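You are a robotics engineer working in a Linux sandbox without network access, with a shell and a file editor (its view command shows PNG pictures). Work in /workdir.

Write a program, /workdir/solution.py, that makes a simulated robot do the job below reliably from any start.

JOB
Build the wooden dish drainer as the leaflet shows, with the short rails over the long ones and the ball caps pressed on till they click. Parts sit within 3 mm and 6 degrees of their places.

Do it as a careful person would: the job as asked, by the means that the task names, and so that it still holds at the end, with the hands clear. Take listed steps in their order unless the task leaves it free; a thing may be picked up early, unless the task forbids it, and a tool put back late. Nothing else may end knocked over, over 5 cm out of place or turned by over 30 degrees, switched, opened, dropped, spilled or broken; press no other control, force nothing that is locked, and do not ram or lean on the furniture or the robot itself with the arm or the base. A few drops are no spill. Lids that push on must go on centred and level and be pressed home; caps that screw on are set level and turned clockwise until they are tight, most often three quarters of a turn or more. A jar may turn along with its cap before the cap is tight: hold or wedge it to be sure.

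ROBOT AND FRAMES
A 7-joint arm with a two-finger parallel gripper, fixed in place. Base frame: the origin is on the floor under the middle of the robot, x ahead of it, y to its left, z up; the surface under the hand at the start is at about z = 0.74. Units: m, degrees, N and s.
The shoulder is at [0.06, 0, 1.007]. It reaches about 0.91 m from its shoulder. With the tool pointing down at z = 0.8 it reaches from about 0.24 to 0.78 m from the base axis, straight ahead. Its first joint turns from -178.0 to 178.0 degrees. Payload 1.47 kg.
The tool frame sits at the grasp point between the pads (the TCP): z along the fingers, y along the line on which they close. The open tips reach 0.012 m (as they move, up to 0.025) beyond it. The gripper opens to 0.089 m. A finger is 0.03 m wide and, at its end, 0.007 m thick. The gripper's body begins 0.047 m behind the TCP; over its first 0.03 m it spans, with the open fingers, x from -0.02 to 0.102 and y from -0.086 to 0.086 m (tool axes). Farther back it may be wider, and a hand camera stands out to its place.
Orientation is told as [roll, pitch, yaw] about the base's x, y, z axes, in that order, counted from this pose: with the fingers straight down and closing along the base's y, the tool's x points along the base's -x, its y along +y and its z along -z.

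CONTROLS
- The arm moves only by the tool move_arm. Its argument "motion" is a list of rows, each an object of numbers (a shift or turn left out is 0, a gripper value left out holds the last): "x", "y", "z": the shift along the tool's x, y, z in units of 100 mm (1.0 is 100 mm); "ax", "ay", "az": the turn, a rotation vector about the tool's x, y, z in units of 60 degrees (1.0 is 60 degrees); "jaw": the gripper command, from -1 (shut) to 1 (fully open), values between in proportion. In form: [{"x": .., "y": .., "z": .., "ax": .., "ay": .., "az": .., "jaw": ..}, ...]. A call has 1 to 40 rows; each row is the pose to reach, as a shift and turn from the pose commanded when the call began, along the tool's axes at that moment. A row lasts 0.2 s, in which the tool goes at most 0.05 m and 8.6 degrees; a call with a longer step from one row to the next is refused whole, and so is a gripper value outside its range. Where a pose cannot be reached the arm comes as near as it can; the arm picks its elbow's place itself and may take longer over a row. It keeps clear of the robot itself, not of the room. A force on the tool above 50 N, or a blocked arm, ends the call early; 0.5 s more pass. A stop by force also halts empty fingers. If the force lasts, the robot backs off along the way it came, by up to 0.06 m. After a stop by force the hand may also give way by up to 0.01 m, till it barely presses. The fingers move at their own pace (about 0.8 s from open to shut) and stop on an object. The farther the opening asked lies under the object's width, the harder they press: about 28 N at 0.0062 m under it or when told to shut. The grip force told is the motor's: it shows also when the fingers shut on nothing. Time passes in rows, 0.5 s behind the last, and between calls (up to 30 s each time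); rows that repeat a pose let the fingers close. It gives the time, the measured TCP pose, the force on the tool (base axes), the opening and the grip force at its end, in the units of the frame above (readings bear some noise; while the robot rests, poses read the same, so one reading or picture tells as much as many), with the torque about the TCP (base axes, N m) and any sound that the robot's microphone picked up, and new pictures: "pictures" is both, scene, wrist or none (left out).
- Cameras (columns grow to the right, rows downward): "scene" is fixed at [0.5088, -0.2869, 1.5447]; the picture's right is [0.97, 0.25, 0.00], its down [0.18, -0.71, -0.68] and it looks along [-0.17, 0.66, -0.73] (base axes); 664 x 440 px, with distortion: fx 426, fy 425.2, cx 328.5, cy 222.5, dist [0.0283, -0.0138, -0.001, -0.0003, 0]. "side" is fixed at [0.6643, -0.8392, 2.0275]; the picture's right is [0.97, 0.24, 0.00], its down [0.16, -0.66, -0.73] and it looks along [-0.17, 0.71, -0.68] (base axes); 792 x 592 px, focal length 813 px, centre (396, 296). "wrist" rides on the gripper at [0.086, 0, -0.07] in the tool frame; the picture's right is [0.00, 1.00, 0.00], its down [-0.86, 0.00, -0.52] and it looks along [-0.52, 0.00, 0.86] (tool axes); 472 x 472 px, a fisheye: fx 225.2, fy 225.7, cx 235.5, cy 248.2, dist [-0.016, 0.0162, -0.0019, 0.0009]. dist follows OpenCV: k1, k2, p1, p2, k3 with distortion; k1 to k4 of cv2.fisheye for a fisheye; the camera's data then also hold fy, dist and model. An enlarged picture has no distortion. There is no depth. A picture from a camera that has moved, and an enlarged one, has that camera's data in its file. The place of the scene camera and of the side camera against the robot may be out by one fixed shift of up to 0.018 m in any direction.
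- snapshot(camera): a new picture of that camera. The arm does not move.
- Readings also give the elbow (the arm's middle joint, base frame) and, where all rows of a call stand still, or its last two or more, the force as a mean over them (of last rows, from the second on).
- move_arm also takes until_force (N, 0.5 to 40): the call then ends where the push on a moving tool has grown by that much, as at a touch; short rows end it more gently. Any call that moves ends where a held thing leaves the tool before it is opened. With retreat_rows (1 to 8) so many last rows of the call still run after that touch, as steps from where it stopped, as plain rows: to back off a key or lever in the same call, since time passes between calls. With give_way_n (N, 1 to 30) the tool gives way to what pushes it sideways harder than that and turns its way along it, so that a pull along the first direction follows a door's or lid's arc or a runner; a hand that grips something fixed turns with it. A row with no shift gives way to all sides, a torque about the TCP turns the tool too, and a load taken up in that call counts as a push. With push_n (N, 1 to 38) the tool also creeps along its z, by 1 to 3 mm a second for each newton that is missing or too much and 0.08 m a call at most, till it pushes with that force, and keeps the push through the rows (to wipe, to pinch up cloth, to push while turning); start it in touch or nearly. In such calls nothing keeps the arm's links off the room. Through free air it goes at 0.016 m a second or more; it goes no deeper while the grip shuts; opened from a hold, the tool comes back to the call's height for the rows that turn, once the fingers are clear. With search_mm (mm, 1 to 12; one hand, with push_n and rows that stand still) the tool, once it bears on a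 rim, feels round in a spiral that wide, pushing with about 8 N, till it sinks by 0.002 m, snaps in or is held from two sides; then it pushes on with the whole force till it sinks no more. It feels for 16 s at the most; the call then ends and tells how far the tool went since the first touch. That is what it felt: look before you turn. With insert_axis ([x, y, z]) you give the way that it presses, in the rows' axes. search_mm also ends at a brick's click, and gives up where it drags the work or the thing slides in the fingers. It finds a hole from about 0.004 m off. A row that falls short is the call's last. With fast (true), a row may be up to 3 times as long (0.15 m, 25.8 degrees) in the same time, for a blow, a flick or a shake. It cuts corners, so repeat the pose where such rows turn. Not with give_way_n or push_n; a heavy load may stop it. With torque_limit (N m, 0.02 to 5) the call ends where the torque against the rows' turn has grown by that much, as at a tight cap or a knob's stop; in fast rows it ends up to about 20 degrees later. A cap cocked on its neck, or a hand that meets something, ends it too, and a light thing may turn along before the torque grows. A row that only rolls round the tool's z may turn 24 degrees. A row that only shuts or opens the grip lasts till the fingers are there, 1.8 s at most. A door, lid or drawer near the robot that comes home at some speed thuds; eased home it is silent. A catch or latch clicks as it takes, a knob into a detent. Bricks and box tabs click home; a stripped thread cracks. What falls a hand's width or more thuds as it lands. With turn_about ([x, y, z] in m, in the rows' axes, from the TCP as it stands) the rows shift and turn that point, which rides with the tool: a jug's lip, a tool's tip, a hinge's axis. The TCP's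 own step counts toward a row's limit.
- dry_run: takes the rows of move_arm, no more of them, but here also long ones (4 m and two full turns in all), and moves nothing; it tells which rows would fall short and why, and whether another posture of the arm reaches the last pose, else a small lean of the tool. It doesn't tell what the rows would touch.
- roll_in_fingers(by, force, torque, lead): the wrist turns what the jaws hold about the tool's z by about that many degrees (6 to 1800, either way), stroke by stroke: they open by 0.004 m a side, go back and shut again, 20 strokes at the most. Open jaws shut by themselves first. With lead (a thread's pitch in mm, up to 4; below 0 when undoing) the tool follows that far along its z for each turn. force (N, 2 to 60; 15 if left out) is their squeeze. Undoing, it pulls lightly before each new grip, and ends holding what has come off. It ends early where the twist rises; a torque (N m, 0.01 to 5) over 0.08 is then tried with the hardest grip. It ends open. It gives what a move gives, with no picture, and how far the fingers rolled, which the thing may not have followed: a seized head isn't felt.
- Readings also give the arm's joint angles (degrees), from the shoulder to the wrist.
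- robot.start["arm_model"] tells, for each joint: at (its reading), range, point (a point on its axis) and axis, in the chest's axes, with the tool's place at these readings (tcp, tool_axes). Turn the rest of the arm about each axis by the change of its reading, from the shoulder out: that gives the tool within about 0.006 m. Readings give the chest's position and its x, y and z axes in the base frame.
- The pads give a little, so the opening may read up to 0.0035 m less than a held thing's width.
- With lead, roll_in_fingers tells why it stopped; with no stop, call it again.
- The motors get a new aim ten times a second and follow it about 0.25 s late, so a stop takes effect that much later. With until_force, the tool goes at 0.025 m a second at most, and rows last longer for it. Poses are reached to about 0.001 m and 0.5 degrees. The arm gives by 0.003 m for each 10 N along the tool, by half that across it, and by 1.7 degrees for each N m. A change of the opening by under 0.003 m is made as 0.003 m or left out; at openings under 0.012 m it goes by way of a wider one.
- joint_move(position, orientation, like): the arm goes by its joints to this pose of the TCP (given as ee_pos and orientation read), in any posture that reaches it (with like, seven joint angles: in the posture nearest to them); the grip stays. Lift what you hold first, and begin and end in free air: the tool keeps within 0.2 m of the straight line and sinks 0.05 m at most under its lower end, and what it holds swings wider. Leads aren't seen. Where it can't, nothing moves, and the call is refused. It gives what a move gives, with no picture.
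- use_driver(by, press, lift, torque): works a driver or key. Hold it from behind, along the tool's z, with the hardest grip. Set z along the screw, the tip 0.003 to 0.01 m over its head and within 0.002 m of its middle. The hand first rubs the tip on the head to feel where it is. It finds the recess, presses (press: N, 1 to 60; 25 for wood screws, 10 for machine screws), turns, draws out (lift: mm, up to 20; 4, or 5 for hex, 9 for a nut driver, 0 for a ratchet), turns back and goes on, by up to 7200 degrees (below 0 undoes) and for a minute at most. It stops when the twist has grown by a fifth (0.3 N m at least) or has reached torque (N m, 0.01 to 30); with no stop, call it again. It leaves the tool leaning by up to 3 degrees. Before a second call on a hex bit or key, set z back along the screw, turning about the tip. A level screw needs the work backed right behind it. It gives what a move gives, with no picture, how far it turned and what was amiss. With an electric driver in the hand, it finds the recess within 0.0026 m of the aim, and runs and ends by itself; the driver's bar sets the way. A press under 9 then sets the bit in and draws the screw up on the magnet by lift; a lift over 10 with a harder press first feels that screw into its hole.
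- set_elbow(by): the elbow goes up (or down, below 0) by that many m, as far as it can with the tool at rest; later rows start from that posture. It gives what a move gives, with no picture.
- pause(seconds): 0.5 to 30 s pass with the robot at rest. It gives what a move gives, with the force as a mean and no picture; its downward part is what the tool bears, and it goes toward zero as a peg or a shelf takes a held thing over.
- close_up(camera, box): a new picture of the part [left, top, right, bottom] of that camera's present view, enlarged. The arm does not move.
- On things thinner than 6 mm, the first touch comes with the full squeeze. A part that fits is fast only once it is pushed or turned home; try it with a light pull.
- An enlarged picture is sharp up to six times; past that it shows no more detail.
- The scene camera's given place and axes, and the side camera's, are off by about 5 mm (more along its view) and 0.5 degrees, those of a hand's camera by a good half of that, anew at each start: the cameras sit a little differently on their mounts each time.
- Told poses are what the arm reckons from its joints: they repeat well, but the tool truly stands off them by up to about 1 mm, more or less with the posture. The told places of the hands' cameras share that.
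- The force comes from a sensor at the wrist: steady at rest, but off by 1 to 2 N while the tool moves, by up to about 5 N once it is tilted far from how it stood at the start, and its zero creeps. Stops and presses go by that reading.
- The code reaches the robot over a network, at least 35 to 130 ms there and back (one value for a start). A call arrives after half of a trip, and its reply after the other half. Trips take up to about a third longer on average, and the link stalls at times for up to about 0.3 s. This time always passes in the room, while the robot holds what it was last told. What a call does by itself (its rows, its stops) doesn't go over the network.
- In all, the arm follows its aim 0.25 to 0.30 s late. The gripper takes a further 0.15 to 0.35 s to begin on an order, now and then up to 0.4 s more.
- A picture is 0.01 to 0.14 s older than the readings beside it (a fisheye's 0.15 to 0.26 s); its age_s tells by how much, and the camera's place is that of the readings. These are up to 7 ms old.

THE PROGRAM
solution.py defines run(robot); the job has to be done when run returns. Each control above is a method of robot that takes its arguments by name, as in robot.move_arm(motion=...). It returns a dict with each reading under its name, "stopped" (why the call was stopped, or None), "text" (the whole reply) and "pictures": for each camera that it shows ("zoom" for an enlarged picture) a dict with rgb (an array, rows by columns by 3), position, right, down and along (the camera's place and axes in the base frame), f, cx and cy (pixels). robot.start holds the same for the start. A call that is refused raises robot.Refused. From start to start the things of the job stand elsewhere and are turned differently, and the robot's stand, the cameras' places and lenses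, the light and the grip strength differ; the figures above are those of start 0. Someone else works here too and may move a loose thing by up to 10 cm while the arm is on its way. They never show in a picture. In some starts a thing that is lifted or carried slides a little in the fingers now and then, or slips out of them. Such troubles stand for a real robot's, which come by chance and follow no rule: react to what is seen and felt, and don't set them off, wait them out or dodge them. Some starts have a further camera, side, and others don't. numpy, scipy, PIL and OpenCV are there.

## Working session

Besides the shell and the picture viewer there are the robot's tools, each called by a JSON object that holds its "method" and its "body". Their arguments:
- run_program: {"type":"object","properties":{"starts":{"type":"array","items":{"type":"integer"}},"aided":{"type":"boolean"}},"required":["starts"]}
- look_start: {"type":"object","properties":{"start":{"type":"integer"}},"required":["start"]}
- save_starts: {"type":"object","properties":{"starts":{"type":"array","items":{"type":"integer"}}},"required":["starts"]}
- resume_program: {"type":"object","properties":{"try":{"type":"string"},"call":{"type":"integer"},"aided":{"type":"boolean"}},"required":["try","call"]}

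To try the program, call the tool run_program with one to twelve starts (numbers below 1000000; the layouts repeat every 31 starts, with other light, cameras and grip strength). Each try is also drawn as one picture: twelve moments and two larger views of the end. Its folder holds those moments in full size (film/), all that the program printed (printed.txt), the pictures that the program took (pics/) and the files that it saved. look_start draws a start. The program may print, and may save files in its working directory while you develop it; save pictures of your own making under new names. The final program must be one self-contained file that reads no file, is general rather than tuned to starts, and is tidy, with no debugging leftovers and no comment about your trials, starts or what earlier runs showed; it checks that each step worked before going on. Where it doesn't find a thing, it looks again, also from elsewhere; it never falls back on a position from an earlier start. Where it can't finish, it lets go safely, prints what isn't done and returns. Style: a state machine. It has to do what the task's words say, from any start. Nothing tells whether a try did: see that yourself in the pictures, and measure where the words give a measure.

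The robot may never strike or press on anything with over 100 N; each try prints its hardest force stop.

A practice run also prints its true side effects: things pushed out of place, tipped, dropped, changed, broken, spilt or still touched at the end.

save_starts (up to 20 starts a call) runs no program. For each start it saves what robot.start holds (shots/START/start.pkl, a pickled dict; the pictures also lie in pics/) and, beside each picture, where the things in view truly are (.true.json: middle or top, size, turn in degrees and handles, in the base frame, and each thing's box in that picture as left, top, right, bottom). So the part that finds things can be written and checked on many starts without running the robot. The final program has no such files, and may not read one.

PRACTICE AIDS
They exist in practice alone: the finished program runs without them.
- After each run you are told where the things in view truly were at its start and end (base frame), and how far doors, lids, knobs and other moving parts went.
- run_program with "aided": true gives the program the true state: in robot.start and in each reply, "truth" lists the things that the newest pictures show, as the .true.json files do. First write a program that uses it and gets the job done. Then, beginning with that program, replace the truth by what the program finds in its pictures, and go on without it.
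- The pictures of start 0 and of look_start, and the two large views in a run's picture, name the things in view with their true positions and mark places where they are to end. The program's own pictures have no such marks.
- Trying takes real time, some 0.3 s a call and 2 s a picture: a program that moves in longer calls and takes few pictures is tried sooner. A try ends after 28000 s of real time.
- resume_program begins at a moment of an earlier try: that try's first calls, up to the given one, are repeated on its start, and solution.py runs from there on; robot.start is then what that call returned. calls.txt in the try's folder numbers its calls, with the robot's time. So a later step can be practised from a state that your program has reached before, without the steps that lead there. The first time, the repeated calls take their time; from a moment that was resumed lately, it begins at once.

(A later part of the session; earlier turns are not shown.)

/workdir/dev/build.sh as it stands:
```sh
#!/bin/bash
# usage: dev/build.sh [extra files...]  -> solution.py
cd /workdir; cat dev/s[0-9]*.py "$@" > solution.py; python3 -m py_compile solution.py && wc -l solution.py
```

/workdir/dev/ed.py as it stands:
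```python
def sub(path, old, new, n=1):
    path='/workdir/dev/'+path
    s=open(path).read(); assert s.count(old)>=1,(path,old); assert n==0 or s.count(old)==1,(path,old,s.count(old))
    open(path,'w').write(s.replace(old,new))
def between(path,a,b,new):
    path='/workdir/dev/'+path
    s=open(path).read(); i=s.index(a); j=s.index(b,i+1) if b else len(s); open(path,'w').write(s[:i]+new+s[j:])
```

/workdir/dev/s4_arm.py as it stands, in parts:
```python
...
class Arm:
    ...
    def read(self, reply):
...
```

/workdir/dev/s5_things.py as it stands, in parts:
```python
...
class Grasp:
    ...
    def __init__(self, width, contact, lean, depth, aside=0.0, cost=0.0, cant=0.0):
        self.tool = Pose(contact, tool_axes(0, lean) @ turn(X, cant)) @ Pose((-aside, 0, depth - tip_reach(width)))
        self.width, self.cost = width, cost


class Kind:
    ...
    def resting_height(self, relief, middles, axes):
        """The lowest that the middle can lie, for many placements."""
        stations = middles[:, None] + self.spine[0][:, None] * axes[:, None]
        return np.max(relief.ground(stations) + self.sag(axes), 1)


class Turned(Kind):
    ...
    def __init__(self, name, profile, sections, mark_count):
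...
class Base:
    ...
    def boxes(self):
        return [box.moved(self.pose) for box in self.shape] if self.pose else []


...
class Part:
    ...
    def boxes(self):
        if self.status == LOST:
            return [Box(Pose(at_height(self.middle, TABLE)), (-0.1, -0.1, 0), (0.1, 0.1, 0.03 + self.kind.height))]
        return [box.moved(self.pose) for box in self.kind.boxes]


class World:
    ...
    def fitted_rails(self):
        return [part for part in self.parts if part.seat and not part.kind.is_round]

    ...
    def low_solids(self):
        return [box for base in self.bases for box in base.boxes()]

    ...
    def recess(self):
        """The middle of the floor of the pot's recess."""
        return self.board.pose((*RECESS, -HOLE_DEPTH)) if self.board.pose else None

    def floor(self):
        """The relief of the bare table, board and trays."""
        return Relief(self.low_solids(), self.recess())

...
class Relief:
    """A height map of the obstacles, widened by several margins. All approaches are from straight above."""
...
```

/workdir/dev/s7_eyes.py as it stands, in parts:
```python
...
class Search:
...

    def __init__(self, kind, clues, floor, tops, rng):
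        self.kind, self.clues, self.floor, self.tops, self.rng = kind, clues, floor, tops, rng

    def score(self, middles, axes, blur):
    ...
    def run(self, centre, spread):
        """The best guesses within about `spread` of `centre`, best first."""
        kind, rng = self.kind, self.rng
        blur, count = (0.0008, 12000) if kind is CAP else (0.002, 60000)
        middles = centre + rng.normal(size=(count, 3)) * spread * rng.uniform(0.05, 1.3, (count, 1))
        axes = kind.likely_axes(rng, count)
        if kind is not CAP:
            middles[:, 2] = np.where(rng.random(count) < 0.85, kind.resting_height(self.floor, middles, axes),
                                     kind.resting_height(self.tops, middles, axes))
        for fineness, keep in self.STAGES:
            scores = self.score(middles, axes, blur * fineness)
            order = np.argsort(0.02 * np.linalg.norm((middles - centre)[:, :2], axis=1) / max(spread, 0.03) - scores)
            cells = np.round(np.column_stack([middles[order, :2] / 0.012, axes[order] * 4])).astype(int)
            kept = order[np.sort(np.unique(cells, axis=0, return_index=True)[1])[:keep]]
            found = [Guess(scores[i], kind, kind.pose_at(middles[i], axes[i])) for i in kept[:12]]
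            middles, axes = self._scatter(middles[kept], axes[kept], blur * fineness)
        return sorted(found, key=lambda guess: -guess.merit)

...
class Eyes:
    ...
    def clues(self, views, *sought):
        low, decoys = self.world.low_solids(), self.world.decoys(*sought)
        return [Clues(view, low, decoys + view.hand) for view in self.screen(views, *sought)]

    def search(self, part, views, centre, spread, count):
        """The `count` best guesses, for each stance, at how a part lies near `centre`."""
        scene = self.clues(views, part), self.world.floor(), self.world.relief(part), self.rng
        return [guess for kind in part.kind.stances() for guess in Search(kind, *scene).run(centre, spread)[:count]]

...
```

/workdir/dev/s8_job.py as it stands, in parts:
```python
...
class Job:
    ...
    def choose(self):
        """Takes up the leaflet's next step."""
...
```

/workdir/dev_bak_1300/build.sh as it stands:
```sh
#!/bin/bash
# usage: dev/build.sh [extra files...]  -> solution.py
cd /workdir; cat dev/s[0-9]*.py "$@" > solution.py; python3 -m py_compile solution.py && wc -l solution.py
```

View /tmp/a.jpg

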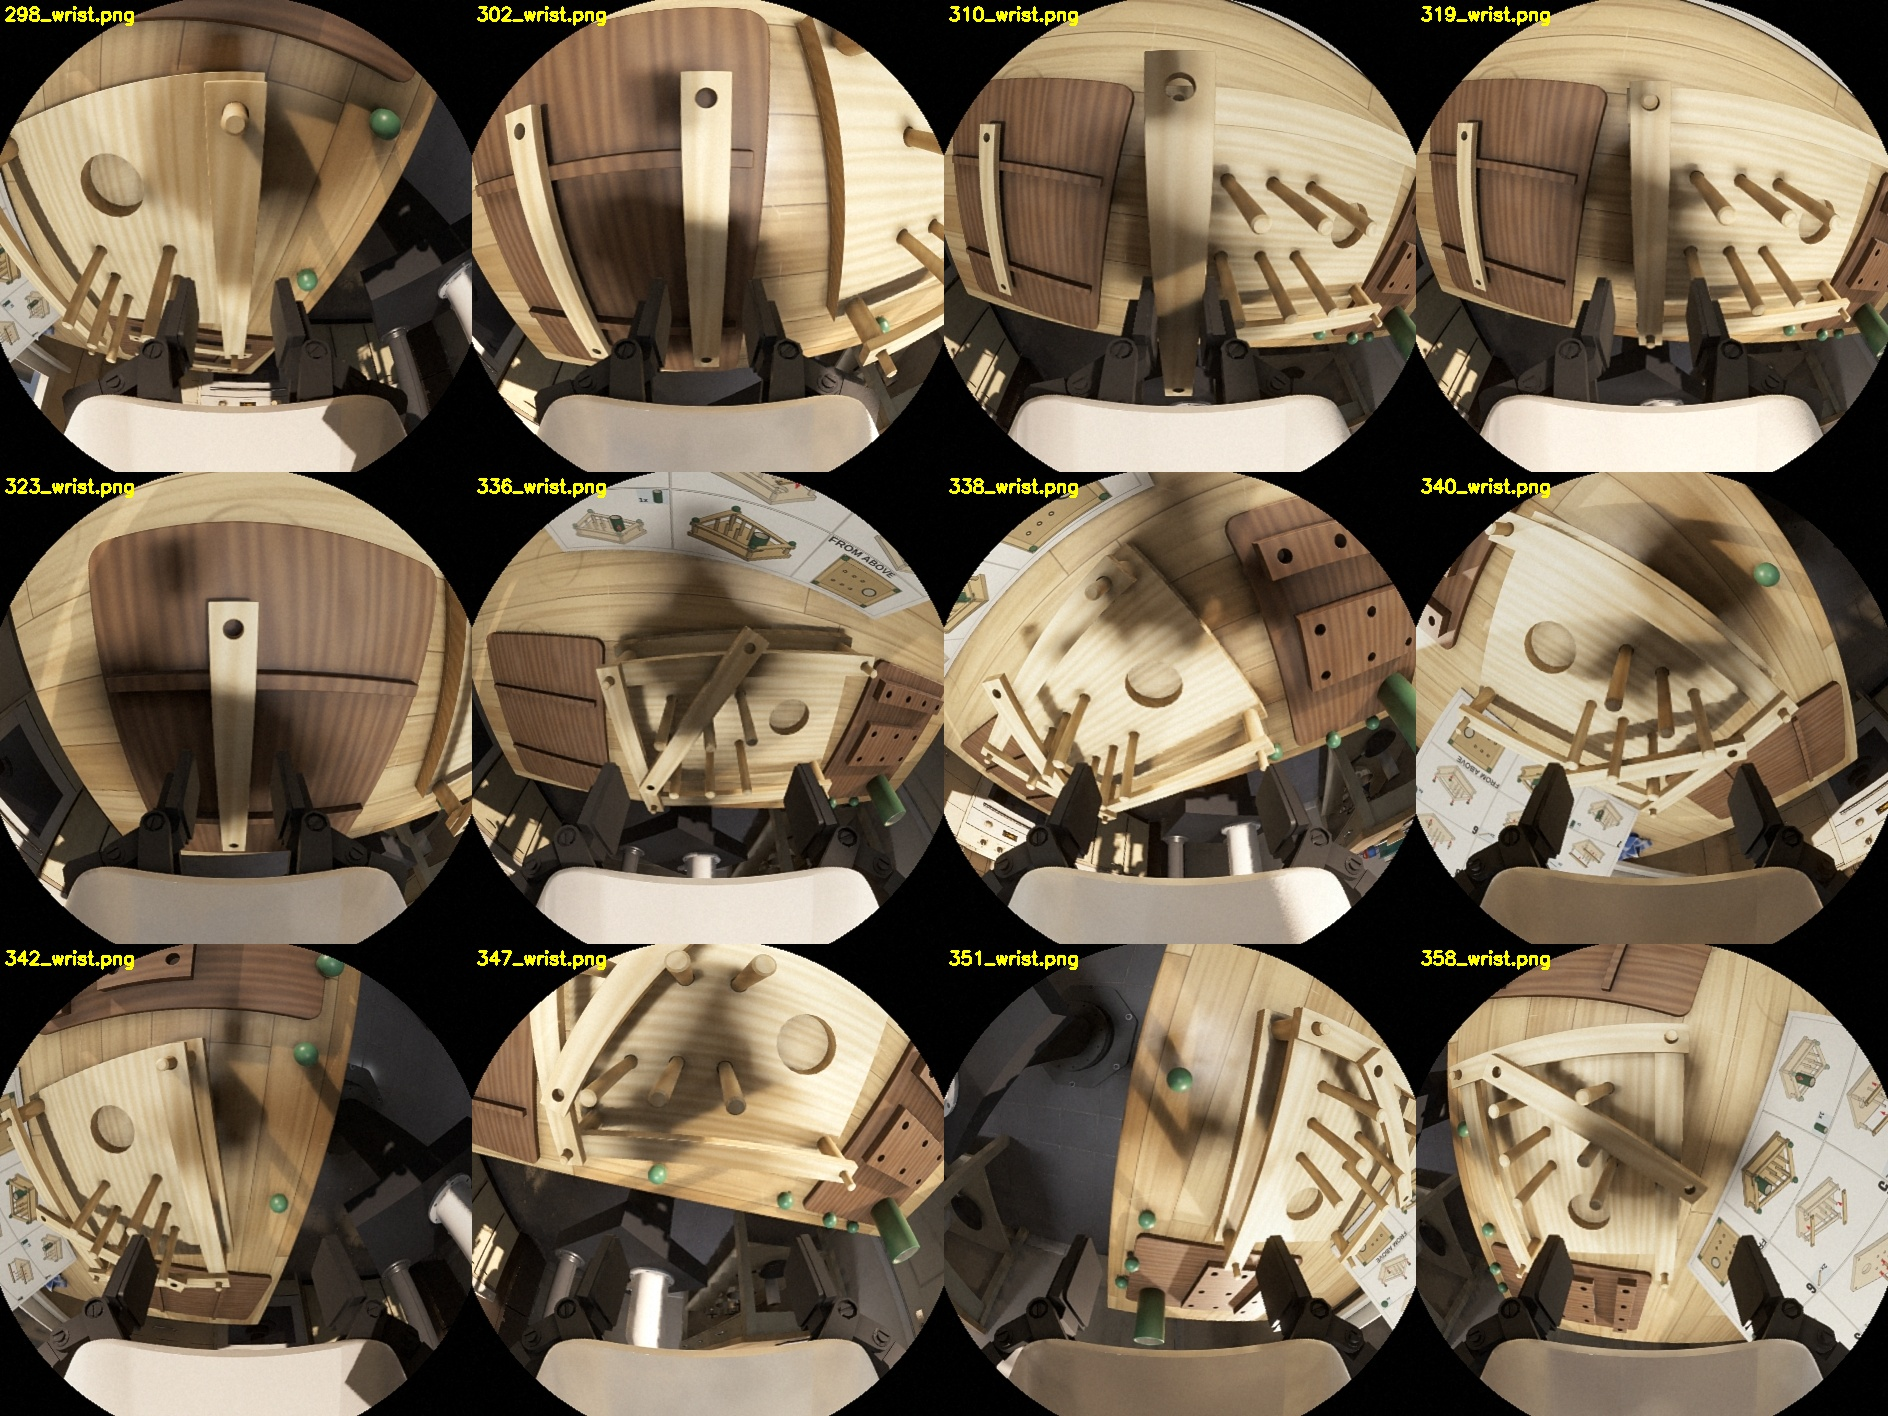

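```bash
cd /workdir; cat dev/s5_things.py
```

```text
# ---------------------------------------------------------------- the kit (metres)

TABLE = 0.74
BOARD_TOP, TRAY_TOP, LEAFLET_FOOT = TABLE + 0.024, TABLE + 0.012, TABLE + 0.0057
HOLE_DEPTH, TENON, PEG_BLOCK, POST_BLOCK = 0.018, 0.016, 0.015, 0.018
HERE = Pose()

PEG_HOLES = [(x, y) for y in (0.04, -0.04) for x in (-0.088, -0.044, 0.0)]
CORNER_HOLES = [(x, y) for y in (0.102, -0.102) for x in (-0.132, 0.132)]
RECESS, RECESS_RADIUS = (0.072, 0.0), 0.0303
TRAY_PEGS = [(x, y) for y in (-0.018, 0.042) for x in (-0.07, 0.0, 0.07)]
TRAY_POSTS = [(x, 0.122) for x in (-0.087, -0.029, 0.029, 0.087)]
TRAY_POT = (0.0, -0.1, 0.0)

BOARD_EDGES = np.vstack([rectangle_edges(0.3, 0.24, 0, BRIGHT, 0.01), arc_edges((*RECESS, 0), RECESS_RADIUS, DARK, 32)]
                        + [arc_edges((x, y, 0), 0.0072, DARK, 16) for x, y in PEG_HOLES + CORNER_HOLES])
RECESS_EDGES = arc_edges(HOLE_DEPTH * Z, RECESS_RADIUS, DARK, 96)
TRAY_EDGES = rectangle_edges(0.236, 0.324, 0, DARK, 0.01, corner=0.016)
LEAFLET_TOP = np.array([0, 0.15, 0.26])
LEAFLET_SOLID = Box(Pose(R=turn(X, 60)), (-0.213, -0.006, -0.15), (0.213, 0.303, 0.001))
LEAFLET_EDGES = np.vstack([line_edges(-0.21 * X, 0.21 * X, -Y, BRIGHT, 0.012)]
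                          + [edge_rows(np.outer(np.repeat([0.1, 0.3, 0.5, 0.7], 3), LEAFLET_TOP) + 0.21 * s * X,
                                       unit(LEAFLET_TOP), s * X, BRIGHT) for s in (1, -1)])


def round_boxes(radius, low, high):
    """Boxes that together fill an upright cylinder."""
    if radius < 0.008:
        return [Box(HERE, (-radius, -radius, low), (radius, radius, high))]
    return [Box(Pose.flat(0, 0, 0, yaw), (-radius, -0.41 * radius, low), (radius, 0.41 * radius, high))
            for yaw in (0, 45, 90, 135)]


def overshoot_marks(axis, across, half_length, radius):
    """Marks just past both ends of a long thing, where its outline must not run on."""
    return np.array([[*(end * (half_length + beyond) * axis + side * radius * across), *axis, -0.025]
                     for end in (1, -1) for side in (1, -1) for beyond in (0.011, 0.023)])


class Grasp:
    """The tool's pose in a part's frame: the point `contact` lies `depth` from the tips and `aside` along the pads."""

    def __init__(self, width, contact, lean, depth, aside=0.0, cost=0.0, cant=0.0):
        self.tool = Pose(contact, tool_axes(0, lean) @ turn(X, cant)) @ Pose((-aside, 0, depth - tip_reach(width)))
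        self.width, self.cost = width, cost


class Kind:
    """What all parts of one sort share.

    `grasps` serve to seat a part and `shifts` to set it down elsewhere; `spins` leave its shape unchanged;
    `spine` holds distances from its middle along its `axis`, and its radii there.
    The tool is canted by `rest_cant` degrees when it sets such a part down.
    """

    is_round = True
    is_green = is_reversible = False
    rest_cant = 0

    def stances(self):
        """The kinds that such a part can look like when it lies loose, the usual one first."""
        return [self]

    def usable(self, grasps):
        """Those grasps in which the part touches the fingers alone, and only where it is held."""
        body = skin(self.boxes)
        return [grasp for grasp in grasps
                if all(box.distance(grasp.tool.inverse()(body)).min() > (-0.001 if i < 4 else 0.003)
                       for i, box in enumerate(hand_boxes(grasp.width)))]

    def sag(self, axes):
        """How far each station of the spine reaches below the part's middle."""
        along, radii = self.spine
        return radii * np.sqrt(np.clip(1 - axes[..., 2:] ** 2, 0, 1)) - along * axes[..., 2:]

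    def resting_height(self, relief, middles, axes):
        """The lowest that the middle can lie, for many placements."""
        stations = middles[:, None] + self.spine[0][:, None] * axes[:, None]
        return np.max(relief.ground(stations) + self.sag(axes), 1)


class Turned(Kind):
    """A turned part; its frame is at its foot, with z along it. `sections` (radius, from z, to z) enclose it."""

    axis = Z

    def __init__(self, name, profile, sections, mark_count):
        self.name, self.edges, self.height, self.length = name, profile.edges, profile.height, profile.height
        self.width = 2 * profile.radius
        self.opening = min(self.width + 0.018, FULL_GAP)
        self.middle = self.height / 2 * Z
        self.boxes = [box for section in sections for box in round_boxes(*np.array(section) / 1000)]
        self.spins = [Pose(R=turn(Z, angle)) for angle in range(0, 360, 15)]
        stations = np.vstack([np.linspace(a, b, 2 + int(abs(b[1] - a[1]) / 0.015))[1:]
                              for a, b in zip(profile.corners, profile.corners[1:])])
        self.spine = stations[:, 1] - self.height / 2, stations[:, 0]
        sketches = [profile.edges(self.middle + 0.22 * turn(Y, angle) @ Z) for angle in range(2, 180, 4)]
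        usual = np.mean([len(edges) for edges in sketches])
        self.marks = np.array([np.column_stack([edges[np.linspace(0, len(edges) - 1, mark_count).astype(int), :6],
                                                np.full(mark_count, len(edges) / usual / mark_count)])
                               for edges in sketches])
        self.marks[..., :3] -= self.middle

    def pose_at(self, middle, axis):
        return Pose(middle, axes_along(axis)) @ Pose(-self.middle)

    def outline(self, middles, axes, eye):
        """Points, tangents and weights of the edges that show from `eye`, for many placements."""
        side = unit(np.cross(axes, eye - middles))
        frames = np.stack([np.cross(side, axes), side, axes], 1)
        marks = self.marks[np.minimum(angle_between(axes, eye - middles) // 4, 44).astype(int)]
        return middles[:, None] + marks[..., :3] @ frames, marks[..., 3:6] @ frames, marks[..., 6]


class Rod(Turned):
    """A long turned part that is held `hold` above its foot."""

    def __init__(self, name, profile, sections, hold, leans, is_reversible=False, is_green=False):
        super().__init__(name, profile, sections, 26)
        self.is_green, self.is_reversible = is_green, is_reversible
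        if is_reversible:
            self.spins += [Pose(self.height * Z, turn(X, 180)) @ spin for spin in self.spins]
        beyond = overshoot_marks(Z, Y, self.height / 2, sections[0][0] / 1000)
        self.marks = np.concatenate([self.marks, np.broadcast_to(beyond, (len(self.marks), *beyond.shape))], 1)
        self.grasps = [Grasp(self.width, hold * Z, lean, 0.014, cost=abs(lean) / 30) for lean in leans]
        _, low, high = np.array(max(sections)) / 1000
        holds = [(self.width, z, abs(hold - z) * 80) for z in hold + 0.016 * np.arange(-5, 2)
                 if low - 0.002 < z < high + 0.002]
        if len(sections) > 1:
            holds += [(sections[-1][0] / 500, self.height - inset, 30) for inset in (0.004, 0.01)]
        self.shifts = self.usable(Grasp(width, z * Z, lean, depth, aside, cost + abs(aside) * 200)
                                  for width, z, cost in holds for lean, depth, aside in self.slants(profile.radius))

    @staticmethod
    def slants(radius):
        """(lean, depth, aside) that keep the fingers' corners off the ground when the rod lies flat."""
        found = [(lean, 0.012, 0.0) for lean in (0, 20, 40, -20)]
        for lean in (-90, -75, -55, -45, -35, -30, 55, 65, 70, 75, 80, 90):
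            tip = np.radians(90 - abs(lean))
            for room in (min(radius - 0.0017, 0.02), 0.004):
                depth = min(0.014, max(0.003, room / 2), room) if tip else min(room, 0.014)
                overhang = np.clip((room - depth * np.cos(tip)) / (np.sin(tip) + 1e-9), 0, 0.016) if tip else 0.016
                found.append((lean, depth, np.sign(lean) * (0.016 - overhang)))
        return found

    @staticmethod
    def likely_axes(rng, count):
        """Directions in which a dropped rod tends to lie."""
        draw = rng.random(count)
        rise = np.select([draw < 0.1, draw < 0.55, draw < 0.85], [89.9, 0, rng.normal(0, 12, count)],
                         rng.uniform(-80, 80, count))
        return unit(level(rng.uniform(0, 360, count)) + np.tan(np.radians(rise))[:, None] * Z)

    @staticmethod
    def unrest(tilt):
        """The cost of setting a rod down at a tilt, for the sake of what remains to do."""
        return 0.0 if tilt < 1 else 70.0 if abs(tilt - 90) < 1 else np.inf


class Cap(Turned):
    """A ball with a flat and a hole. Its `scoops` take it from above in a tight place, however it is turned."""

    is_green = True

    def __init__(self):
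        dome = [(13 * np.cos(a), 12.3 + 13 * np.sin(a)) for a in np.radians(range(0, 91, 15))]
        profile = Profile([(0, 12), (4.7, 12), (4.7, 0), (9, 0), (12.2, 5)] + dome, (2, 3, 5))
        super().__init__("ball cap", profile, [(13, 0, 25.3)], 64)
        self.grasps = [Grasp(self.width, self.middle, lean, depth, aside - lean * 0.00012,
                             abs(lean) / 25 + abs(aside) * 200 + (0.008 - depth) * 500)
                       for lean in (0, 10, 20, 30, 40, -10) for depth in (0.008, 0.005) for aside in (0, 0.007, -0.007)]
        self.shifts = [Grasp(self.width, self.middle, lean, 0.005, aside, (aside * 200 + 0.4) ** 2)
                       for lean in range(-180, 180, 5) for aside in (-0.011, -0.007, -0.003, 0.002, 0.007, 0.011)]
        self.scoops = [Grasp(self.width, self.middle, lean, 0.003, aside, 20 + abs(aside) * 400, cant)
                       for lean in range(-30, 41, 10) for aside in np.linspace(-0.012, 0.012, 7)
                       for cant in (0, 12, -12, 24, -24)]
        self.presses = [Grasp(self.width, self.middle, lean, -self.width / 2) for lean in (0, 10, 20, 30)]

    @staticmethod
    def likely_axes(rng, count):
        return unit(np.where(rng.random((count, 1)) < 0.05, Z + 0.001 * X, rng.normal(size=(count, 3))))

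    @staticmethod
    def unrest(tilt):
        """Up to a small tilt a cap drops onto its flat; above that it has to be turned again."""
        return tilt / 4 if tilt < 16 else 20 + tilt / 2


class Bar(Kind):
    """A bar with a hole near each end; its frame is under its middle, with x along it."""

    axis = X
    spins = [HERE, Pose(R=turn(Z, 180))]
    is_round, is_reversible = False, True
    opening = 0.042

    def __init__(self, name, length, width, height):
        self.name, self.length, self.width, self.height = name, length, width, height
        self.middle = height / 2 * Z
        self.boxes = [Box(HERE, (-length / 2, -width / 2, 0), (length / 2, width / 2, height))]
        self.spine = np.linspace(-0.5, 0.5, 31) * length, height / 2
        self.holes = [s * (length / 2 - 0.014) for s in (1, -1)]
        sketch = place_edges(self.sketch(0.03, 4), Pose(-self.middle))[:, :6]
        self.marks = np.vstack([np.column_stack([sketch, np.full(len(sketch), 1 / len(sketch))]),
                                overshoot_marks(X, Y, length / 2, width / 2)])
        self.fine_edges = self.sketch(0.005, 24)

    def sketch(self, spacing, count):
        """The edges that show from above and from the side of its y, with `count` samples round each hole."""
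        raise NotImplementedError

    def edges(self, eye):
        return self.fine_edges if eye[1] > 0 else place_edges(self.fine_edges, self.spins[1])

    def pose_at(self, middle, axis):
        return Pose(middle, axes_along(axis) @ turn(Y, -90)) @ Pose(-self.middle)

    def outline(self, middles, axes, eye):
        side = unit(np.cross(Z, axes))
        facing = np.sign(np.sum(side * (eye - middles), 1, keepdims=True))
        frames = np.stack([axes, facing * side, np.cross(axes, side)], 1)
        return middles[:, None] + self.marks[:, :3] @ frames, self.marks[:, 3:6] @ frames, self.marks[:, 6]

    @staticmethod
    def likely_axes(rng, count):
        slope = rng.normal(0, 0.2, (count, 1)) * (rng.random((count, 1)) < 0.6)
        return unit(level(rng.uniform(0, 360, count)) + slope * Z)

    @staticmethod
    def unrest(tilt):
        return 0.0 if tilt < 1 else np.inf


class Rail(Bar):
    """A rail that lies flat."""

    def __init__(self, name, length):
        super().__init__(name, length, 0.024, 0.010)
        self.grasps = [Grasp(self.width, (x, 0, 0.005), lean, depth, -0.0002 * lean,
                             abs(x - 0.03) * 20 + abs(lean) / 30 + (0.008 - depth) * 600)
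                       for x in (-0.04, 0.0, 0.03, 0.045) for lean in (0, 10, 20, 30, -10) for depth in (0.008, 0.003)]
        self.shifts = [Grasp(self.width, (x, 0, 0.005), lean, 0.003, -0.0003 * lean, abs(x) * 40 + abs(lean) / 30)
                       for x in np.linspace(-0.4, 0.4, 9) * length for lean in (0, 15, 30, -15)]
        self.on_edge = RailOnEdge(self)

    def stances(self):
        return [self, self.on_edge]

    def sketch(self, spacing, count):
        return np.vstack([rectangle_edges(self.length, self.width, self.height, BRIGHT, spacing)]
                         + [arc_edges((x, 0, self.height), 0.005, DARK, count) for x in self.holes])


class RailOnEdge(Bar):
    """A rail that has landed on its narrow side. It is set down elsewhere, canted so far that it falls flat."""

    grasps, rest_cant = (), 26

    def __init__(self, flat):
        super().__init__(flat.name, flat.length, flat.height, flat.width)
        self.shifts = [Grasp(self.width, (x, 0, self.height), lean, 0.007, 0.0, abs(x) * 40 + abs(lean) / 30)
                       for x in np.linspace(-0.3, 0.3, 7) * self.length for lean in (0, 15, 30, -15)]
        self.stances = flat.stances

    def sketch(self, spacing, count):
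        face = Pose((0, self.width / 2, self.height / 2), turn(X, -90))
        return np.vstack([rectangle_edges(self.length, self.width, self.height, BRIGHT, spacing),
                          line_edges(*face([(s * self.length / 2, self.height / 2, 0) for s in (1, -1)]),
                                     -Z, EITHER, spacing)]
                         + [place_edges(arc_edges(x * X, 0.005, DARK, count // 2), face) for x in self.holes])


PEG = Rod("peg", Profile([(0, 0), (4.5, 0), (6, 1.5), (6, 108.5), (4.5, 110), (0, 110)], (4,)),
          [(6, 0, 110)], 0.094, (0, 10, 20, 30, -10), is_reversible=True)
POST = Rod("post", Profile([(0, 0), (4.5, 0), (6, 1.5), (6, 16), (10, 16), (10, 62), (4.5, 62), (4.5, 91.5), (3, 93),
                            (0, 93)], (5, 8)),
           [(6, 0, 16), (10, 16, 62), (4.5, 62, 93)], 0.047, (0, 10, 20, 30, 40, -10))
POT = Rod("cutlery pot", Profile([(0, 0), (29.5, 0), (29.5, 110), (27, 110), (27, 3), (0, 3)], (2, 3)),
          [(29.5, 0, 110)], 0.096, (0, 10, -10), is_green=True)
CAP = Cap()
STICK_GRASP = Grasp(PEG.width, 0.104 * Z, 0, 0.008)
LONG_RAIL, SHORT_RAIL = Rail("long rail", 0.292), Rail("short rail", 0.232)

TRAY_RODS = [(PEG, Pose((x, y, 0))) for x, y in TRAY_PEGS] + [(POST, Pose((x, y, 0.002))) for x, y in TRAY_POSTS]
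TRAY_RAILS = [(kind, Pose.flat(x, 0, 0.01, 90))
              for kind, x in zip((LONG_RAIL, SHORT_RAIL) * 2, (-0.084, -0.028, 0.028, 0.084))]


class Seat:
    """A part's place in the board's frame.

    The part first meets its hole or pin `entry` above that place, and may catch on an edge for `lead_in` from there.
    """

    def __init__(self, kind, pose, entry, lead_in=0.006):
        self.kind, self.pose, self.entry, self.lead_in = kind, pose, entry, lead_in


SEATS = ([Seat(PEG, Pose((x, y, -HOLE_DEPTH)), HOLE_DEPTH) for x, y in PEG_HOLES]
         + [Seat(POST, Pose((x, y, -TENON)), TENON) for x, y in CORNER_HOLES]
         + [Seat(LONG_RAIL, Pose((0, y, 0.046)), 0.031) for y in (0.102, -0.102)]
         + [Seat(SHORT_RAIL, Pose.flat(x, 0, 0.056, 90), 0.021) for x in (-0.132, 0.132)]
         + [Seat(CAP, Pose((x, y, 0.066)), 0.011) for x, y in CORNER_HOLES]
         + [Seat(POT, Pose((*RECESS, -HOLE_DEPTH)), HOLE_DEPTH, 0.01)])


class Base:
    """The board or a tray. Its frame is on its top face; `spots` are places on it where a part can be set down."""

    def __init__(self, name, top, extents, spots):
        self.name, self.top, self.spots = name, top, np.array(spots)
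        self.shape = [Box(HERE, low, high) for low, high in extents]
        self.pose = None

    def boxes(self):
        return [box.moved(self.pose) for box in self.shape] if self.pose else []


KNOWN, ROUGH, LOST = "known", "roughly known", "lost"


class Part:
    """One piece of the kit: where it is believed to be, how well that is known, and its seat once it is in."""

    def __init__(self, kind, pose, base=None, status=KNOWN):
        self.kind, self.pose, self.base, self.status = kind, pose, base, status
        self.seat = None
        self.is_pressed = False

    @property
    def middle(self):
        return self.pose(self.kind.middle)

    @property
    def tilt(self):
        return angle_between(self.pose.R[:, 2], Z)

    def ends(self):
        """Groups of points on it that are worth a close view."""
        if self.kind.is_round:
            return [self.pose([(0, 0, 0), self.kind.height * Z])]
        return [self.pose([(x, 0, 0), (0.7 * x, 0, 0)]) for x in self.kind.holes]

    def boxes(self):
        if self.status == LOST:
            return [Box(Pose(at_height(self.middle, TABLE)), (-0.1, -0.1, 0), (0.1, 0.1, 0.03 + self.kind.height))]
        return [box.moved(self.pose) for box in self.kind.boxes]


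class World:
    """What is known about the things on the table."""

    def __init__(self):
        plate = ((-0.118, -0.162, -0.012), (0.118, 0.162, 0))
        self.board = Base("board", BOARD_TOP, [((-0.15, -0.12, -0.024), (0.15, 0.12, 0))],
                          [(x, y, 0) for x in (-0.066, 0.03, 0.085) for y in (-0.07, 0.07)])
        self.peg_tray = Base("peg tray", TRAY_TOP, [plate, ((-0.088, -0.036, 0), (0.088, 0.060, PEG_BLOCK)),
                                                    ((-0.105, 0.105, 0), (0.105, 0.139, POST_BLOCK))],
                             [(x, -0.085, 0) for x in (-0.07, 0, 0.07)]
                             + [(x, 0.012, PEG_BLOCK) for x in (-0.035, 0.035)])
        self.rail_tray = Base("rail tray", TRAY_TOP,
                              [plate] + [((-0.107, y - 0.005, 0), (0.107, y + 0.005, 0.01)) for y in (0.07, -0.07)],
                              [(x, y, 0) for x in (-0.07, 0, 0.07) for y in (-0.115, 0, 0.115)])
        self.bases = [self.board, self.peg_tray, self.rail_tray]
        self.leaflet = None
        self.parts = []

    def stock(self):
        """Lists the parts that come on the trays."""
        for base, kit in ((self.peg_tray, TRAY_RODS), (self.rail_tray, TRAY_RAILS)):
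            self.parts += [Part(kind, base.pose @ pose, base) for kind, pose in kit]

    def empty_seats(self):
        return [seat for seat in SEATS if all(part.seat is not seat for part in self.parts)]

    def fitted_rails(self):
        return [part for part in self.parts if part.seat and not part.kind.is_round]

    def seat_under(self, part):
        """The empty seat in which a part is found to sit, or None."""
        kind = part.kind
        for seat in self.empty_seats():
            pose = self.board.pose @ seat.pose
            swing = angle_between(pose.R @ kind.axis, part.pose.R @ kind.axis)
            if (seat.kind is kind and np.linalg.norm(pose(kind.middle) - part.middle) < 0.0025
                    and min(swing, 180 - swing if kind.is_reversible else swing) < 5):
                return seat
        return None

    def edges(self, base):
        """The level edges by which a base, with what it still carries, is recognised."""
        if base is self.board:
            rails = [place_edges(rail.kind.fine_edges, rail.seat.pose) for rail in self.fitted_rails()]
            return np.vstack([BOARD_EDGES] + rails)
        kit = TRAY_RODS if base is self.peg_tray else TRAY_RAILS
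        rows = [TRAY_EDGES]
        for kind, pose in kit:
            there = not self.parts or any(part.base is base and part.pose.gap_to(base.pose @ pose)[0] < 0.01
                                          for part in self.parts)
            if there and kind.is_round:
                radius, z = (0.006, 0.110) if kind is PEG else (0.010, 0.062)
                rows.append(arc_edges(pose(z * Z), radius, BRIGHT, 10))
            elif there:
                rows.append(place_edges(kind.fine_edges[::2], pose))
            elif kind.is_round:
                rows.append(arc_edges(at_height(pose.p, PEG_BLOCK if kind is PEG else POST_BLOCK), 0.0072, DARK, 10))
        return np.vstack(rows)

    def low_solids(self):
        return [box for base in self.bases for box in base.boxes()]

    def leaflet_solids(self):
        return [LEAFLET_SOLID.moved(self.leaflet)] if self.leaflet else []

    def solids(self, *left_out):
        parts = [box for part in self.parts if part not in left_out for box in part.boxes()]
        return self.low_solids() + self.leaflet_solids() + parts

    def decoys(self, *left_out):
        """The known things that show green."""
        parts = [part for part in self.parts if part.kind.is_green and part not in left_out]
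        return self.leaflet_solids() + [box for part in parts for box in part.boxes()]

    def recess(self):
        """The middle of the floor of the pot's recess."""
        return self.board.pose((*RECESS, -HOLE_DEPTH)) if self.board.pose else None

    def floor(self):
        """The relief of the bare table, board and trays."""
        return Relief(self.low_solids(), self.recess())

    def relief(self, *left_out):
        return Relief(self.solids(*left_out), self.recess())

    def clearance(self, points, *left_out):
        """How far points are from the table and the things on it, also under overhangs."""
        board, *others = self.solids(*left_out)
        local = points - self.recess()
        hollow = np.minimum(RECESS_RADIUS - np.linalg.norm(local[..., :2], axis=-1), local[..., 2])
        centre = points.reshape(-1, 3).mean(0)
        near = np.linalg.norm(points - centre, axis=-1).max() + 0.03
        return np.min([points[..., 2] - TABLE, np.maximum(board.distance(points), hollow)]
                      + [box.distance(points) for box in others if box.distance(centre) < near], 0)

    def is_over_board(self, point):
        return self.board.boxes()[0].distance(at_height(point, BOARD_TOP)) < 0.001

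    def outlying(self, point):
        """How far a point is from the board and the trays, where the table is sure to be."""
        return min(box.distance(point) for box in self.low_solids())

    def sockets(self, kind, centre, radius):
        """The poses, within `radius` of `centre`, in which a part would sit in a hole or on pins."""
        poses = [self.board.pose @ seat.pose for seat in self.empty_seats() if seat.kind is kind]
        if kind in (PEG, POST):
            depth = HOLE_DEPTH if kind is PEG else TENON
            poses = ([Pose(at_height(cup, max(cup[2] - depth, TRAY_TOP))) for cup in self.cups()]
                     + [Pose(self.board.pose((x, y, -depth))) for x, y in PEG_HOLES + CORNER_HOLES])
            poses = [pose for pose in poses if all(np.linalg.norm(part.pose.p - pose.p) > 0.005 or part.status != KNOWN
                                                   for part in self.parts)]
        return [pose for pose in poses if np.linalg.norm((pose(kind.middle) - centre)[:2]) < radius]

    def cups(self):
        """The mouths of the holes in the peg tray's blocks; they cradle a ball."""
        return self.peg_tray.pose([(*xy, PEG_BLOCK) for xy in TRAY_PEGS] + [(*xy, POST_BLOCK) for xy in TRAY_POSTS])

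    def move(self, base, pose):
        """Takes a new pose for a base; what it carries goes along."""
        for part in self.parts:
            if part.base is base:
                part.pose = pose @ base.pose.inverse() @ part.pose
        base.pose = pose


class Relief:
    """A height map of the obstacles, widened by several margins. All approaches are from straight above."""

    CELL, CELLS = 0.002, 1100
    MARGINS = (0.0, 0.002, 0.006, 0.012, 0.024)

    def __init__(self, boxes, recess):
        top = np.full((self.CELLS, self.CELLS), TABLE, np.float32)
        for corners in sorted((piece.wires(2) for box in boxes for piece in self._pieces(box)),
                              key=lambda corners: corners[:, 2].max()):
            cv2.fillConvexPoly(top, cv2.convexHull(self.cells(corners)), float(corners[:, 2].max()))
        if recess is not None:
            ticks = (np.arange(self.CELLS) - self.CELLS / 2) * self.CELL
            inside = np.hypot(ticks - recess[0], ticks[:, None] - recess[1]) < RECESS_RADIUS + 0.001
            top[inside & (top < BOARD_TOP + 0.001)] = recess[2]
        sizes = [2 * round(margin / self.CELL) + 1 for margin in self.MARGINS]
        self.maps = [cv2.dilate(top, cv2.getStructuringElement(cv2.MORPH_ELLIPSE, (n, n))) for n in sizes]

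    @staticmethod
    def _pieces(box):
        """A sloping box cut into short lengths, so that its low end does not count as high."""
        spans = 2 * box.half * np.minimum(np.abs(box.pose.R[2]), np.hypot(*box.pose.R[:2]))
        sloping, count = np.eye(3)[np.argmax(spans)], int(spans.max() / 0.003) + 1
        half = box.half * (1 - sloping + sloping / count)
        return [Box(box.pose @ Pose((2 * k + 1 - count) * half * sloping), -half, half) for k in range(count)]

    def cells(self, points):
        return np.clip(np.round(points[..., :2] / self.CELL + self.CELLS / 2), 0, self.CELLS - 1).astype(np.int32)

    def ground(self, points, grade=0):
        cells = self.cells(points)
        return self.maps[grade][cells[..., 1], cells[..., 0]]

    def headroom(self, points, grade=-1):
        return np.min(points[:, 2] - self.ground(points, grade))

    def grade(self, points):
        """How many of the margins the points keep."""
        return sum(self.headroom(points, grade) > 0.0008 for grade in range(len(self.MARGINS)))
```

```bash
cd /workdir && cat dev/load.py dev/off.py dev/t21.py dev/e9.py; cat dev/s2_view.py
```

```text
# offline: exec this; gives mk(run, call) -> (pilot, world)
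import os,sys,types
os.chdir('/tmp')
exec(''.join(open(f'/workdir/dev/{n}').read() for n in sorted(os.listdir('/workdir/dev')) if n[0]=='s' and n[1].isdigit() and n.endswith('.py')))
def dbg(*a): pass
class FakeArm(Arm):
    def __init__(s): s.shoulder=np.array([.06,0,1.007]); s.gap=0.04
def mkstate(st):
    w=World(); K={s.kind.name:s.kind for s in SEATS}; w.leaflet=Pose(*st['leaflet'])
    for b,p in zip(w.bases,st['bases']): b.pose=Pose(*p)
    for n,p,b,status,s in st['parts']:
        q=Part(K[n],Pose(*p),w.bases[b] if b>=0 else None,status); q.seat=SEATS[s] if s>=0 else None; w.parts.append(q)
    return Pilot(FakeArm(),w),w
def states(run): return [eval(l) for l in open(f'/workdir/runs/{run}/states.txt')]
def mk(run,call): return mkstate([s for s in states(run) if s['call']==call][-1])
import pickle as _p
_LF=_p.load(open('/workdir/dev/leaflets.pkl','rb'))
def mk(run,call):
    p,w=mkstate([s for s in states(run) if s['call']==call][-1])
    if run in _LF: w.leaflet=Pose(*_LF[run])
    elif w.leaflet.p[2]<.741: w.leaflet=w.leaflet@Pose((0,-.004,.0057))
    return p,w
import pickle,sys,glob
sys.path.insert(0,'/workdir')
from mont import mont
for f in sorted(glob.glob('/workdir/dev/s[0-9]*.py')): exec(compile(open(f).read(),f,'exec'))
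dbg=lambda *a:None
dbg_fit=dbg
def rect(v,pose,xr,yr,res,grid=0.02):
    u,w=np.meshgrid(np.arange(*xr,res),np.arange(yr[1],yr[0],-res))
    im=np.nan_to_num(v.sample(pose(np.stack([u,w,0*u],-1))))[...,::-1].astype(np.uint8).copy()
    if grid:
        ov=im.copy()
        for g in np.arange(np.ceil(xr[0]/grid)*grid,xr[1],grid):
            k=int(round((g-xr[0])/res)); cv2.line(ov,(k,0),(k,9999),(255,128,0),1); cv2.putText(im,f'{g*1000:.0f}',(k,10),0,.33,(0,255,255)); cv2.putText(ov,f'{g*1000:.0f}',(k,10),0,.33,(0,255,255))
        for g in np.arange(np.ceil(yr[0]/grid)*grid,yr[1],grid):
            k=int(round((yr[1]-g)/res)); cv2.line(ov,(0,k),(9999,k),(255,128,0),1); cv2.putText(im,f'{g*1000:.0f}',(0,k),0,.33,(0,255,255)); cv2.putText(ov,f'{g*1000:.0f}',(0,k),0,.33,(0,255,255))
        im=cv2.addWeighted(im,.65,ov,.35,0)
    return im
def truth(r,name): return [t for t in r['truth'] if name in t['name']]
def draw(v,edges,pose=None,scale=2,col=(0,0,255),im=None):
    if im is None: im=cv2.resize(v.rgb[...,::-1].astype(np.uint8),None,fx=scale,fy=scale,interpolation=cv2.INTER_CUBIC)
    P=edges[:,:3] if pose is None else pose(edges[:,:3])
    for u in (v.project(P)+.5)*scale-.5:
        if np.all(np.abs(u)<5000): cv2.circle(im,(int(u[0]*16),int(u[1]*16)),16,col,-1,cv2.LINE_AA,4)
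    return im
import json
def loadpic(path):
    j=json.load(open(path+'.json')); j['rgb']=cv2.imread(path+'.png')[...,::-1]; return j
import os,functools
@functools.lru_cache(None)
def picmap(d):
    calls=[int(l.split()[0]) for l in open(d+'/calls.txt') if 'snapshot' in l or 'close_up' in l]
    files=sorted((f[:-4] for f in os.listdir(d+'/pics') if f.endswith('.png') and not f.startswith('000')),key=lambda f:int(f.split('_')[0]))
    return dict(zip(calls,files))
def callpic(d,n): return loadpic(d+'/pics/'+picmap(d)[n])
# offline: rail studies (and the hunts before them) replayed with the present code
exec(open('/workdir/dev/fits.py').read())
src=open('/workdir/dev/load.py').read(); exec(src[src.index('class FakeArm'):])
dbg_truth=lambda *a:''
MOUNT=Pose((.086,0,-.07),Rotation.from_matrix(np.array([[0,1,0],[-.86,0,-.52],[-.52,0,.86]]).T).as_matrix())
def mkeyes(pl,w,fix):
    e=Eyes.__new__(Eyes); e.world,e.pilot,e.arm,e.fix,e.rng,e.mount=w,pl,pl.arm,np.array(fix),pl.rng,MOUNT; return e
def view(d,n,fix):
    v=View(callpic(d,n),np.array(fix)); tool=v.told@MOUNT.inverse(); v.hand=[b.moved(tool) for b in hand_boxes(FULL_GAP)]; v.load=[]; return v
def job(a):
    run,e=a; d='/workdir/runs/'+run; out=[]
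    global dbg
    dbg=lambda *x: out.append(x) if x[0]=='measure' else None
    calls=[int(s['pic'].split('_')[0]) for s in e['views']]
    st=[s for s in states(run) if s['call']<calls[0]][-1]; pl,w=mkstate(st); eyes=mkeyes(pl,w,st['fix'])
    kind={'long rail':LONG_RAIL,'short rail':SHORT_RAIL}[e['kind']]
    loose=[p for p in w.parts if p.kind is kind and not p.seat]
    odd=[p for p in loose if p.status!=KNOWN or p.base is None]
    part=odd[0] if odd else min(loose,key=lambda p:np.linalg.norm(p.middle-w.board.pose.p))
    part.pose,part.status=Pose(*e['prior']),ROUGH
    views=[view(d,c+k,st['fix']) for c in calls for k in range(3)]
    ts=[t for t in e['truth'] if t['name']==e['kind']]
    g=eyes.measure(part,views)
    def tr(m):
        if not ts: return ''
        t=min(ts,key=lambda t:np.linalg.norm(np.array(t['centre'])-m)); return f"{((np.array(t['centre'])-m)*1000).round(1)} tilt {t['tilt']}"
    s=f"{run} {e['n']} prior {tr(part.middle)} -> {g and (type(g.kind).__name__,tr(g.middle))} {out[0][2][0],out[0][2][4]}"
    pm=picmap(d); prev=sorted(c for c in pm if c<calls[0])[-3:]
    if all('wrist' in pm[c] for c in prev):
        hv=[view(d,c,st['fix']) for c in prev]
        A=sum(np.eye(3)-np.outer(v.pose.R[:,2],v.pose.R[:,2]) for v in hv)
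        hl=[l for l in open(d+'/debug.txt').read().split(f'   pic {e["n"]} ')[0].split('\n') if l.startswith('hunt')][-1]
        centre=np.array([float(x) for x in hl[6:hl.index(']')].split()])
        part.status=LOST
        c=sorted(eyes.candidates(part,hv,centre),key=lambda g:-g.merit); seen=[]; top=[]
        for g in c:
            if all(g.kind is not k or np.linalg.norm(g.middle-m)>.03 for k,m in seen): seen.append((g.kind,g.middle)); top.append((round(float(g.merit),2),type(g.kind).__name__,tr(g.middle)))
        s+=f'\n      hunt {top[:3]}'
    return s
if __name__=='__main__':
    from multiprocessing import Pool
    todo=[]
    for a in sys.argv[1:]:
        run,_,n=a.partition(':')
        todo+=[(run,e) for e in load_fits('/workdir/runs/'+run) if e['tag']=='study' and 'rail' in e['kind']][:int(n or 99)]
    with Pool(2) as p:
        for s in p.imap(job,todo): print(s,flush=True)

# ---- development only: drops injected in mid-carry
import random
_RATE={'peg':.3,'post':.35,'long rail':.4,'short rail':.4,'ball cap':.5,'cutlery pot':.5}
if os.environ.get('RATE'): _RATE=eval(os.environ['RATE'])
_carry=Job.carry
def _drop_carry(self):
    if not hasattr(self,'_rnd'):
        self._rnd=random.Random(int(self.robot.start['pictures']['wrist']['rgb'].sum())); self._done=[]
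    if self.seat in self._done: return _carry(self)
    self._done.append(self.seat)
    if self._rnd.random()>_RATE[self.part.kind.name]: return _carry(self)
    arm=self.arm; run=arm.run
    def bad(poses,**k):
        arm.run=run
        n=self._rnd.randrange(2,max(3,len(poses)-2)); back=arm.aim.inverse(); rows=[]
        if n>34:
            st=run(poses[:n-30]); poses=poses[n-30:]; n=30; back=arm.aim.inverse()
        for i,pose in enumerate(poses[:n+2]):
            step=back@pose; v=np.r_[step.p*10,Rotation.from_matrix(step.R).as_rotvec(degrees=True)/60]
            rows.append(dict(zip(("x","y","z","ax","ay","az"),v.tolist()),jaw=arm.jaw if i<n-2 else float(2*(self.part.kind.width+.007)/FULL_GAP-1)))
        arm.read(self.robot.move_arm(motion=rows)); arm.aim=arm.pose if arm.reply['stopped'] else poses[len(rows)-1]
        arm.wait(.5); arm.grip(0)
        dbg('INJECT',self.part.kind.name,SEATS.index(self.seat),n,len(poses),'call',_CALL[0])
        return 'injected drop'
    arm.run=bad
    try: return _carry(self)
    finally: arm.run=run
_drop_carry.__name__='carry'; Job.carry=_drop_carry


# ---------------------------------------------------------------- pictures

class View:
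    """A picture with its camera. `fix` corrects the camera's told place (see Pose.nudged)."""

    def __init__(self, picture, fix):
        self.rgb = picture["rgb"].astype(np.float32)
        self.height, self.width = self.rgb.shape[:2]
        axes = np.array([picture[k] for k in ("right", "down", "along")]).T
        self.told = Pose(picture["position"], Rotation.from_matrix(axes).as_matrix())
        self.pose = self.told.nudged(fix)
        self.focal = np.array([picture["f"], picture.get("fy", picture["f"])])
        self.centre = np.array([picture["cx"], picture["cy"]])
        self.model = picture.get("model")
        self.dist = picture.get("dist")
        self.screens = []

    @property
    def eye(self):
        return self.pose.p

    def project(self, points):
        q = (np.asarray(points) - self.eye) @ self.pose.R
        xy, depth = q[..., :2], q[..., 2:]
        if self.model == "fisheye":
            radius = np.linalg.norm(xy, axis=-1, keepdims=True) + 1e-12
            theta = np.minimum(np.arctan2(radius, depth), 1.7)
            xy = xy / radius * theta * np.polyval([*self.dist[::-1], 1], theta ** 2)
        else:
            xy = np.clip(xy / np.maximum(depth, 1e-6), -20, 20)
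            if self.model:
                k1, k2, p1, p2, k3 = self.dist
                r2 = np.minimum(np.sum(xy ** 2, -1, keepdims=True), 1.5)
                slant = np.array([p2, p1])
                xy = xy * (np.polyval([k3, k2, k1, 1], r2) + 2 * (xy @ slant)[..., None]) + r2 * slant
        return xy * self.focal + self.centre

    def rays(self, pixels):
        """Unit rays (base frame) through pixels."""
        xy = (np.asarray(pixels, float) - self.centre) / self.focal
        if self.model == "fisheye":
            radius = np.linalg.norm(xy, axis=-1, keepdims=True) + 1e-12
            theta = radius
            for _ in range(5):
                theta = radius / np.polyval([*self.dist[::-1], 1], theta ** 2)
            q = np.concatenate([xy / radius * np.sin(theta), np.cos(theta)], -1)
        else:
            if self.model:
                xy = cv2.undistortPoints(xy.reshape(-1, 1, 2), np.eye(3), np.array(self.dist)).reshape(xy.shape)
            q = np.concatenate([xy, np.ones_like(xy[..., :1])], -1)
        return unit(q) @ self.pose.R.T

    def on_plane(self, pixels, z):
        rays = self.rays(pixels)
        return self.eye + rays * (z - self.eye[2]) / np.minimum(rays[..., 2:], -1e-6)

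    def inside(self, pixels):
        ok = np.all((pixels >= 1) & (pixels <= [self.width - 2, self.height - 2]), -1)
        if self.model == "fisheye":
            ok &= np.linalg.norm((pixels - self.centre) / self.focal, axis=-1) < 1.08
        return ok

    def lookup(self, pixels, image):
        """Values of an image of the picture's size at pixels; NaN outside the picture."""
        count = pixels.size // 2
        rows = np.zeros((count // 1024 + 1, 1024, 2), np.float32)
        rows.reshape(-1, 2)[:count] = pixels.reshape(-1, 2)
        values = cv2.remap(image, rows, None, cv2.INTER_LINEAR).reshape(-1, *image.shape[2:])[:count]
        values = values.reshape(pixels.shape[:-1] + image.shape[2:])
        values[~self.inside(pixels)] = np.nan
        return values

    def sample(self, points):
        return self.lookup(self.project(points), self.rgb)

    def pixel_size(self, point):
        """Width in metres that one pixel covers at a point."""
        d = np.asarray(point) - self.eye
        slant = 1.0 if self.model == "fisheye" else np.maximum(unit(d) @ self.pose.R[:, 2], 0.2) ** 1.5
        return np.linalg.norm(d, axis=-1) * slant / self.focal[0]

    def hidden(self, points):
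        """Which points lie behind something that is known to stand in the way."""
        blocked = np.zeros(points.shape[:-1], bool)
        for box in self.screens:
            blocked |= box.hides(self.eye, points)
        return blocked
```

```bash
cd /workdir && cp -r dev dev_bak_1430 && python3 - <<'E'
exec(open('dev/ed.py').read())
sub('s5_things.py','''    def relief(self, *left_out):
''','''    def decks(self):
        """The relief of the floor with the fitted rails, on which a part may lie between the pegs."""
        return Relief(self.low_solids() + [box for rail in self.fitted_rails() for box in rail.boxes()], self.recess())

    def relief(self, *left_out):
''')
sub('s7_eyes.py','''    def __init__(self, kind, clues, floor, tops, rng):
        self.kind, self.clues, self.floor, self.tops, self.rng = kind, clues, floor, tops, rng
''','''    def __init__(self, kind, clues, floor, decks, tops, rng):
        self.kind, self.clues, self.floor, self.decks, self.tops, self.rng = kind, clues, floor, decks, tops, rng
''')
sub('s7_eyes.py','''            middles[:, 2] = np.where(rng.random(count) < 0.85, kind.resting_height(self.floor, middles, axes),
                                     kind.resting_height(self.tops, middles, axes))
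''','''            heights = [kind.resting_height(relief, middles, axes) for relief in (self.floor, self.decks, self.tops)]
            middles[:, 2] = np.choose(rng.choice(3, count, p=(0.55, 0.3, 0.15)), heights)
''')
sub('s7_eyes.py','''        scene = self.clues(views, part), self.world.floor(), self.world.relief(part), self.rng
''','''        scene = self.clues(views, part), self.world.floor(), self.world.decks(), self.world.relief(part), self.rng
''')
E
dev/build.sh dev/dbg.py
```

```text
2482 solution.py
```

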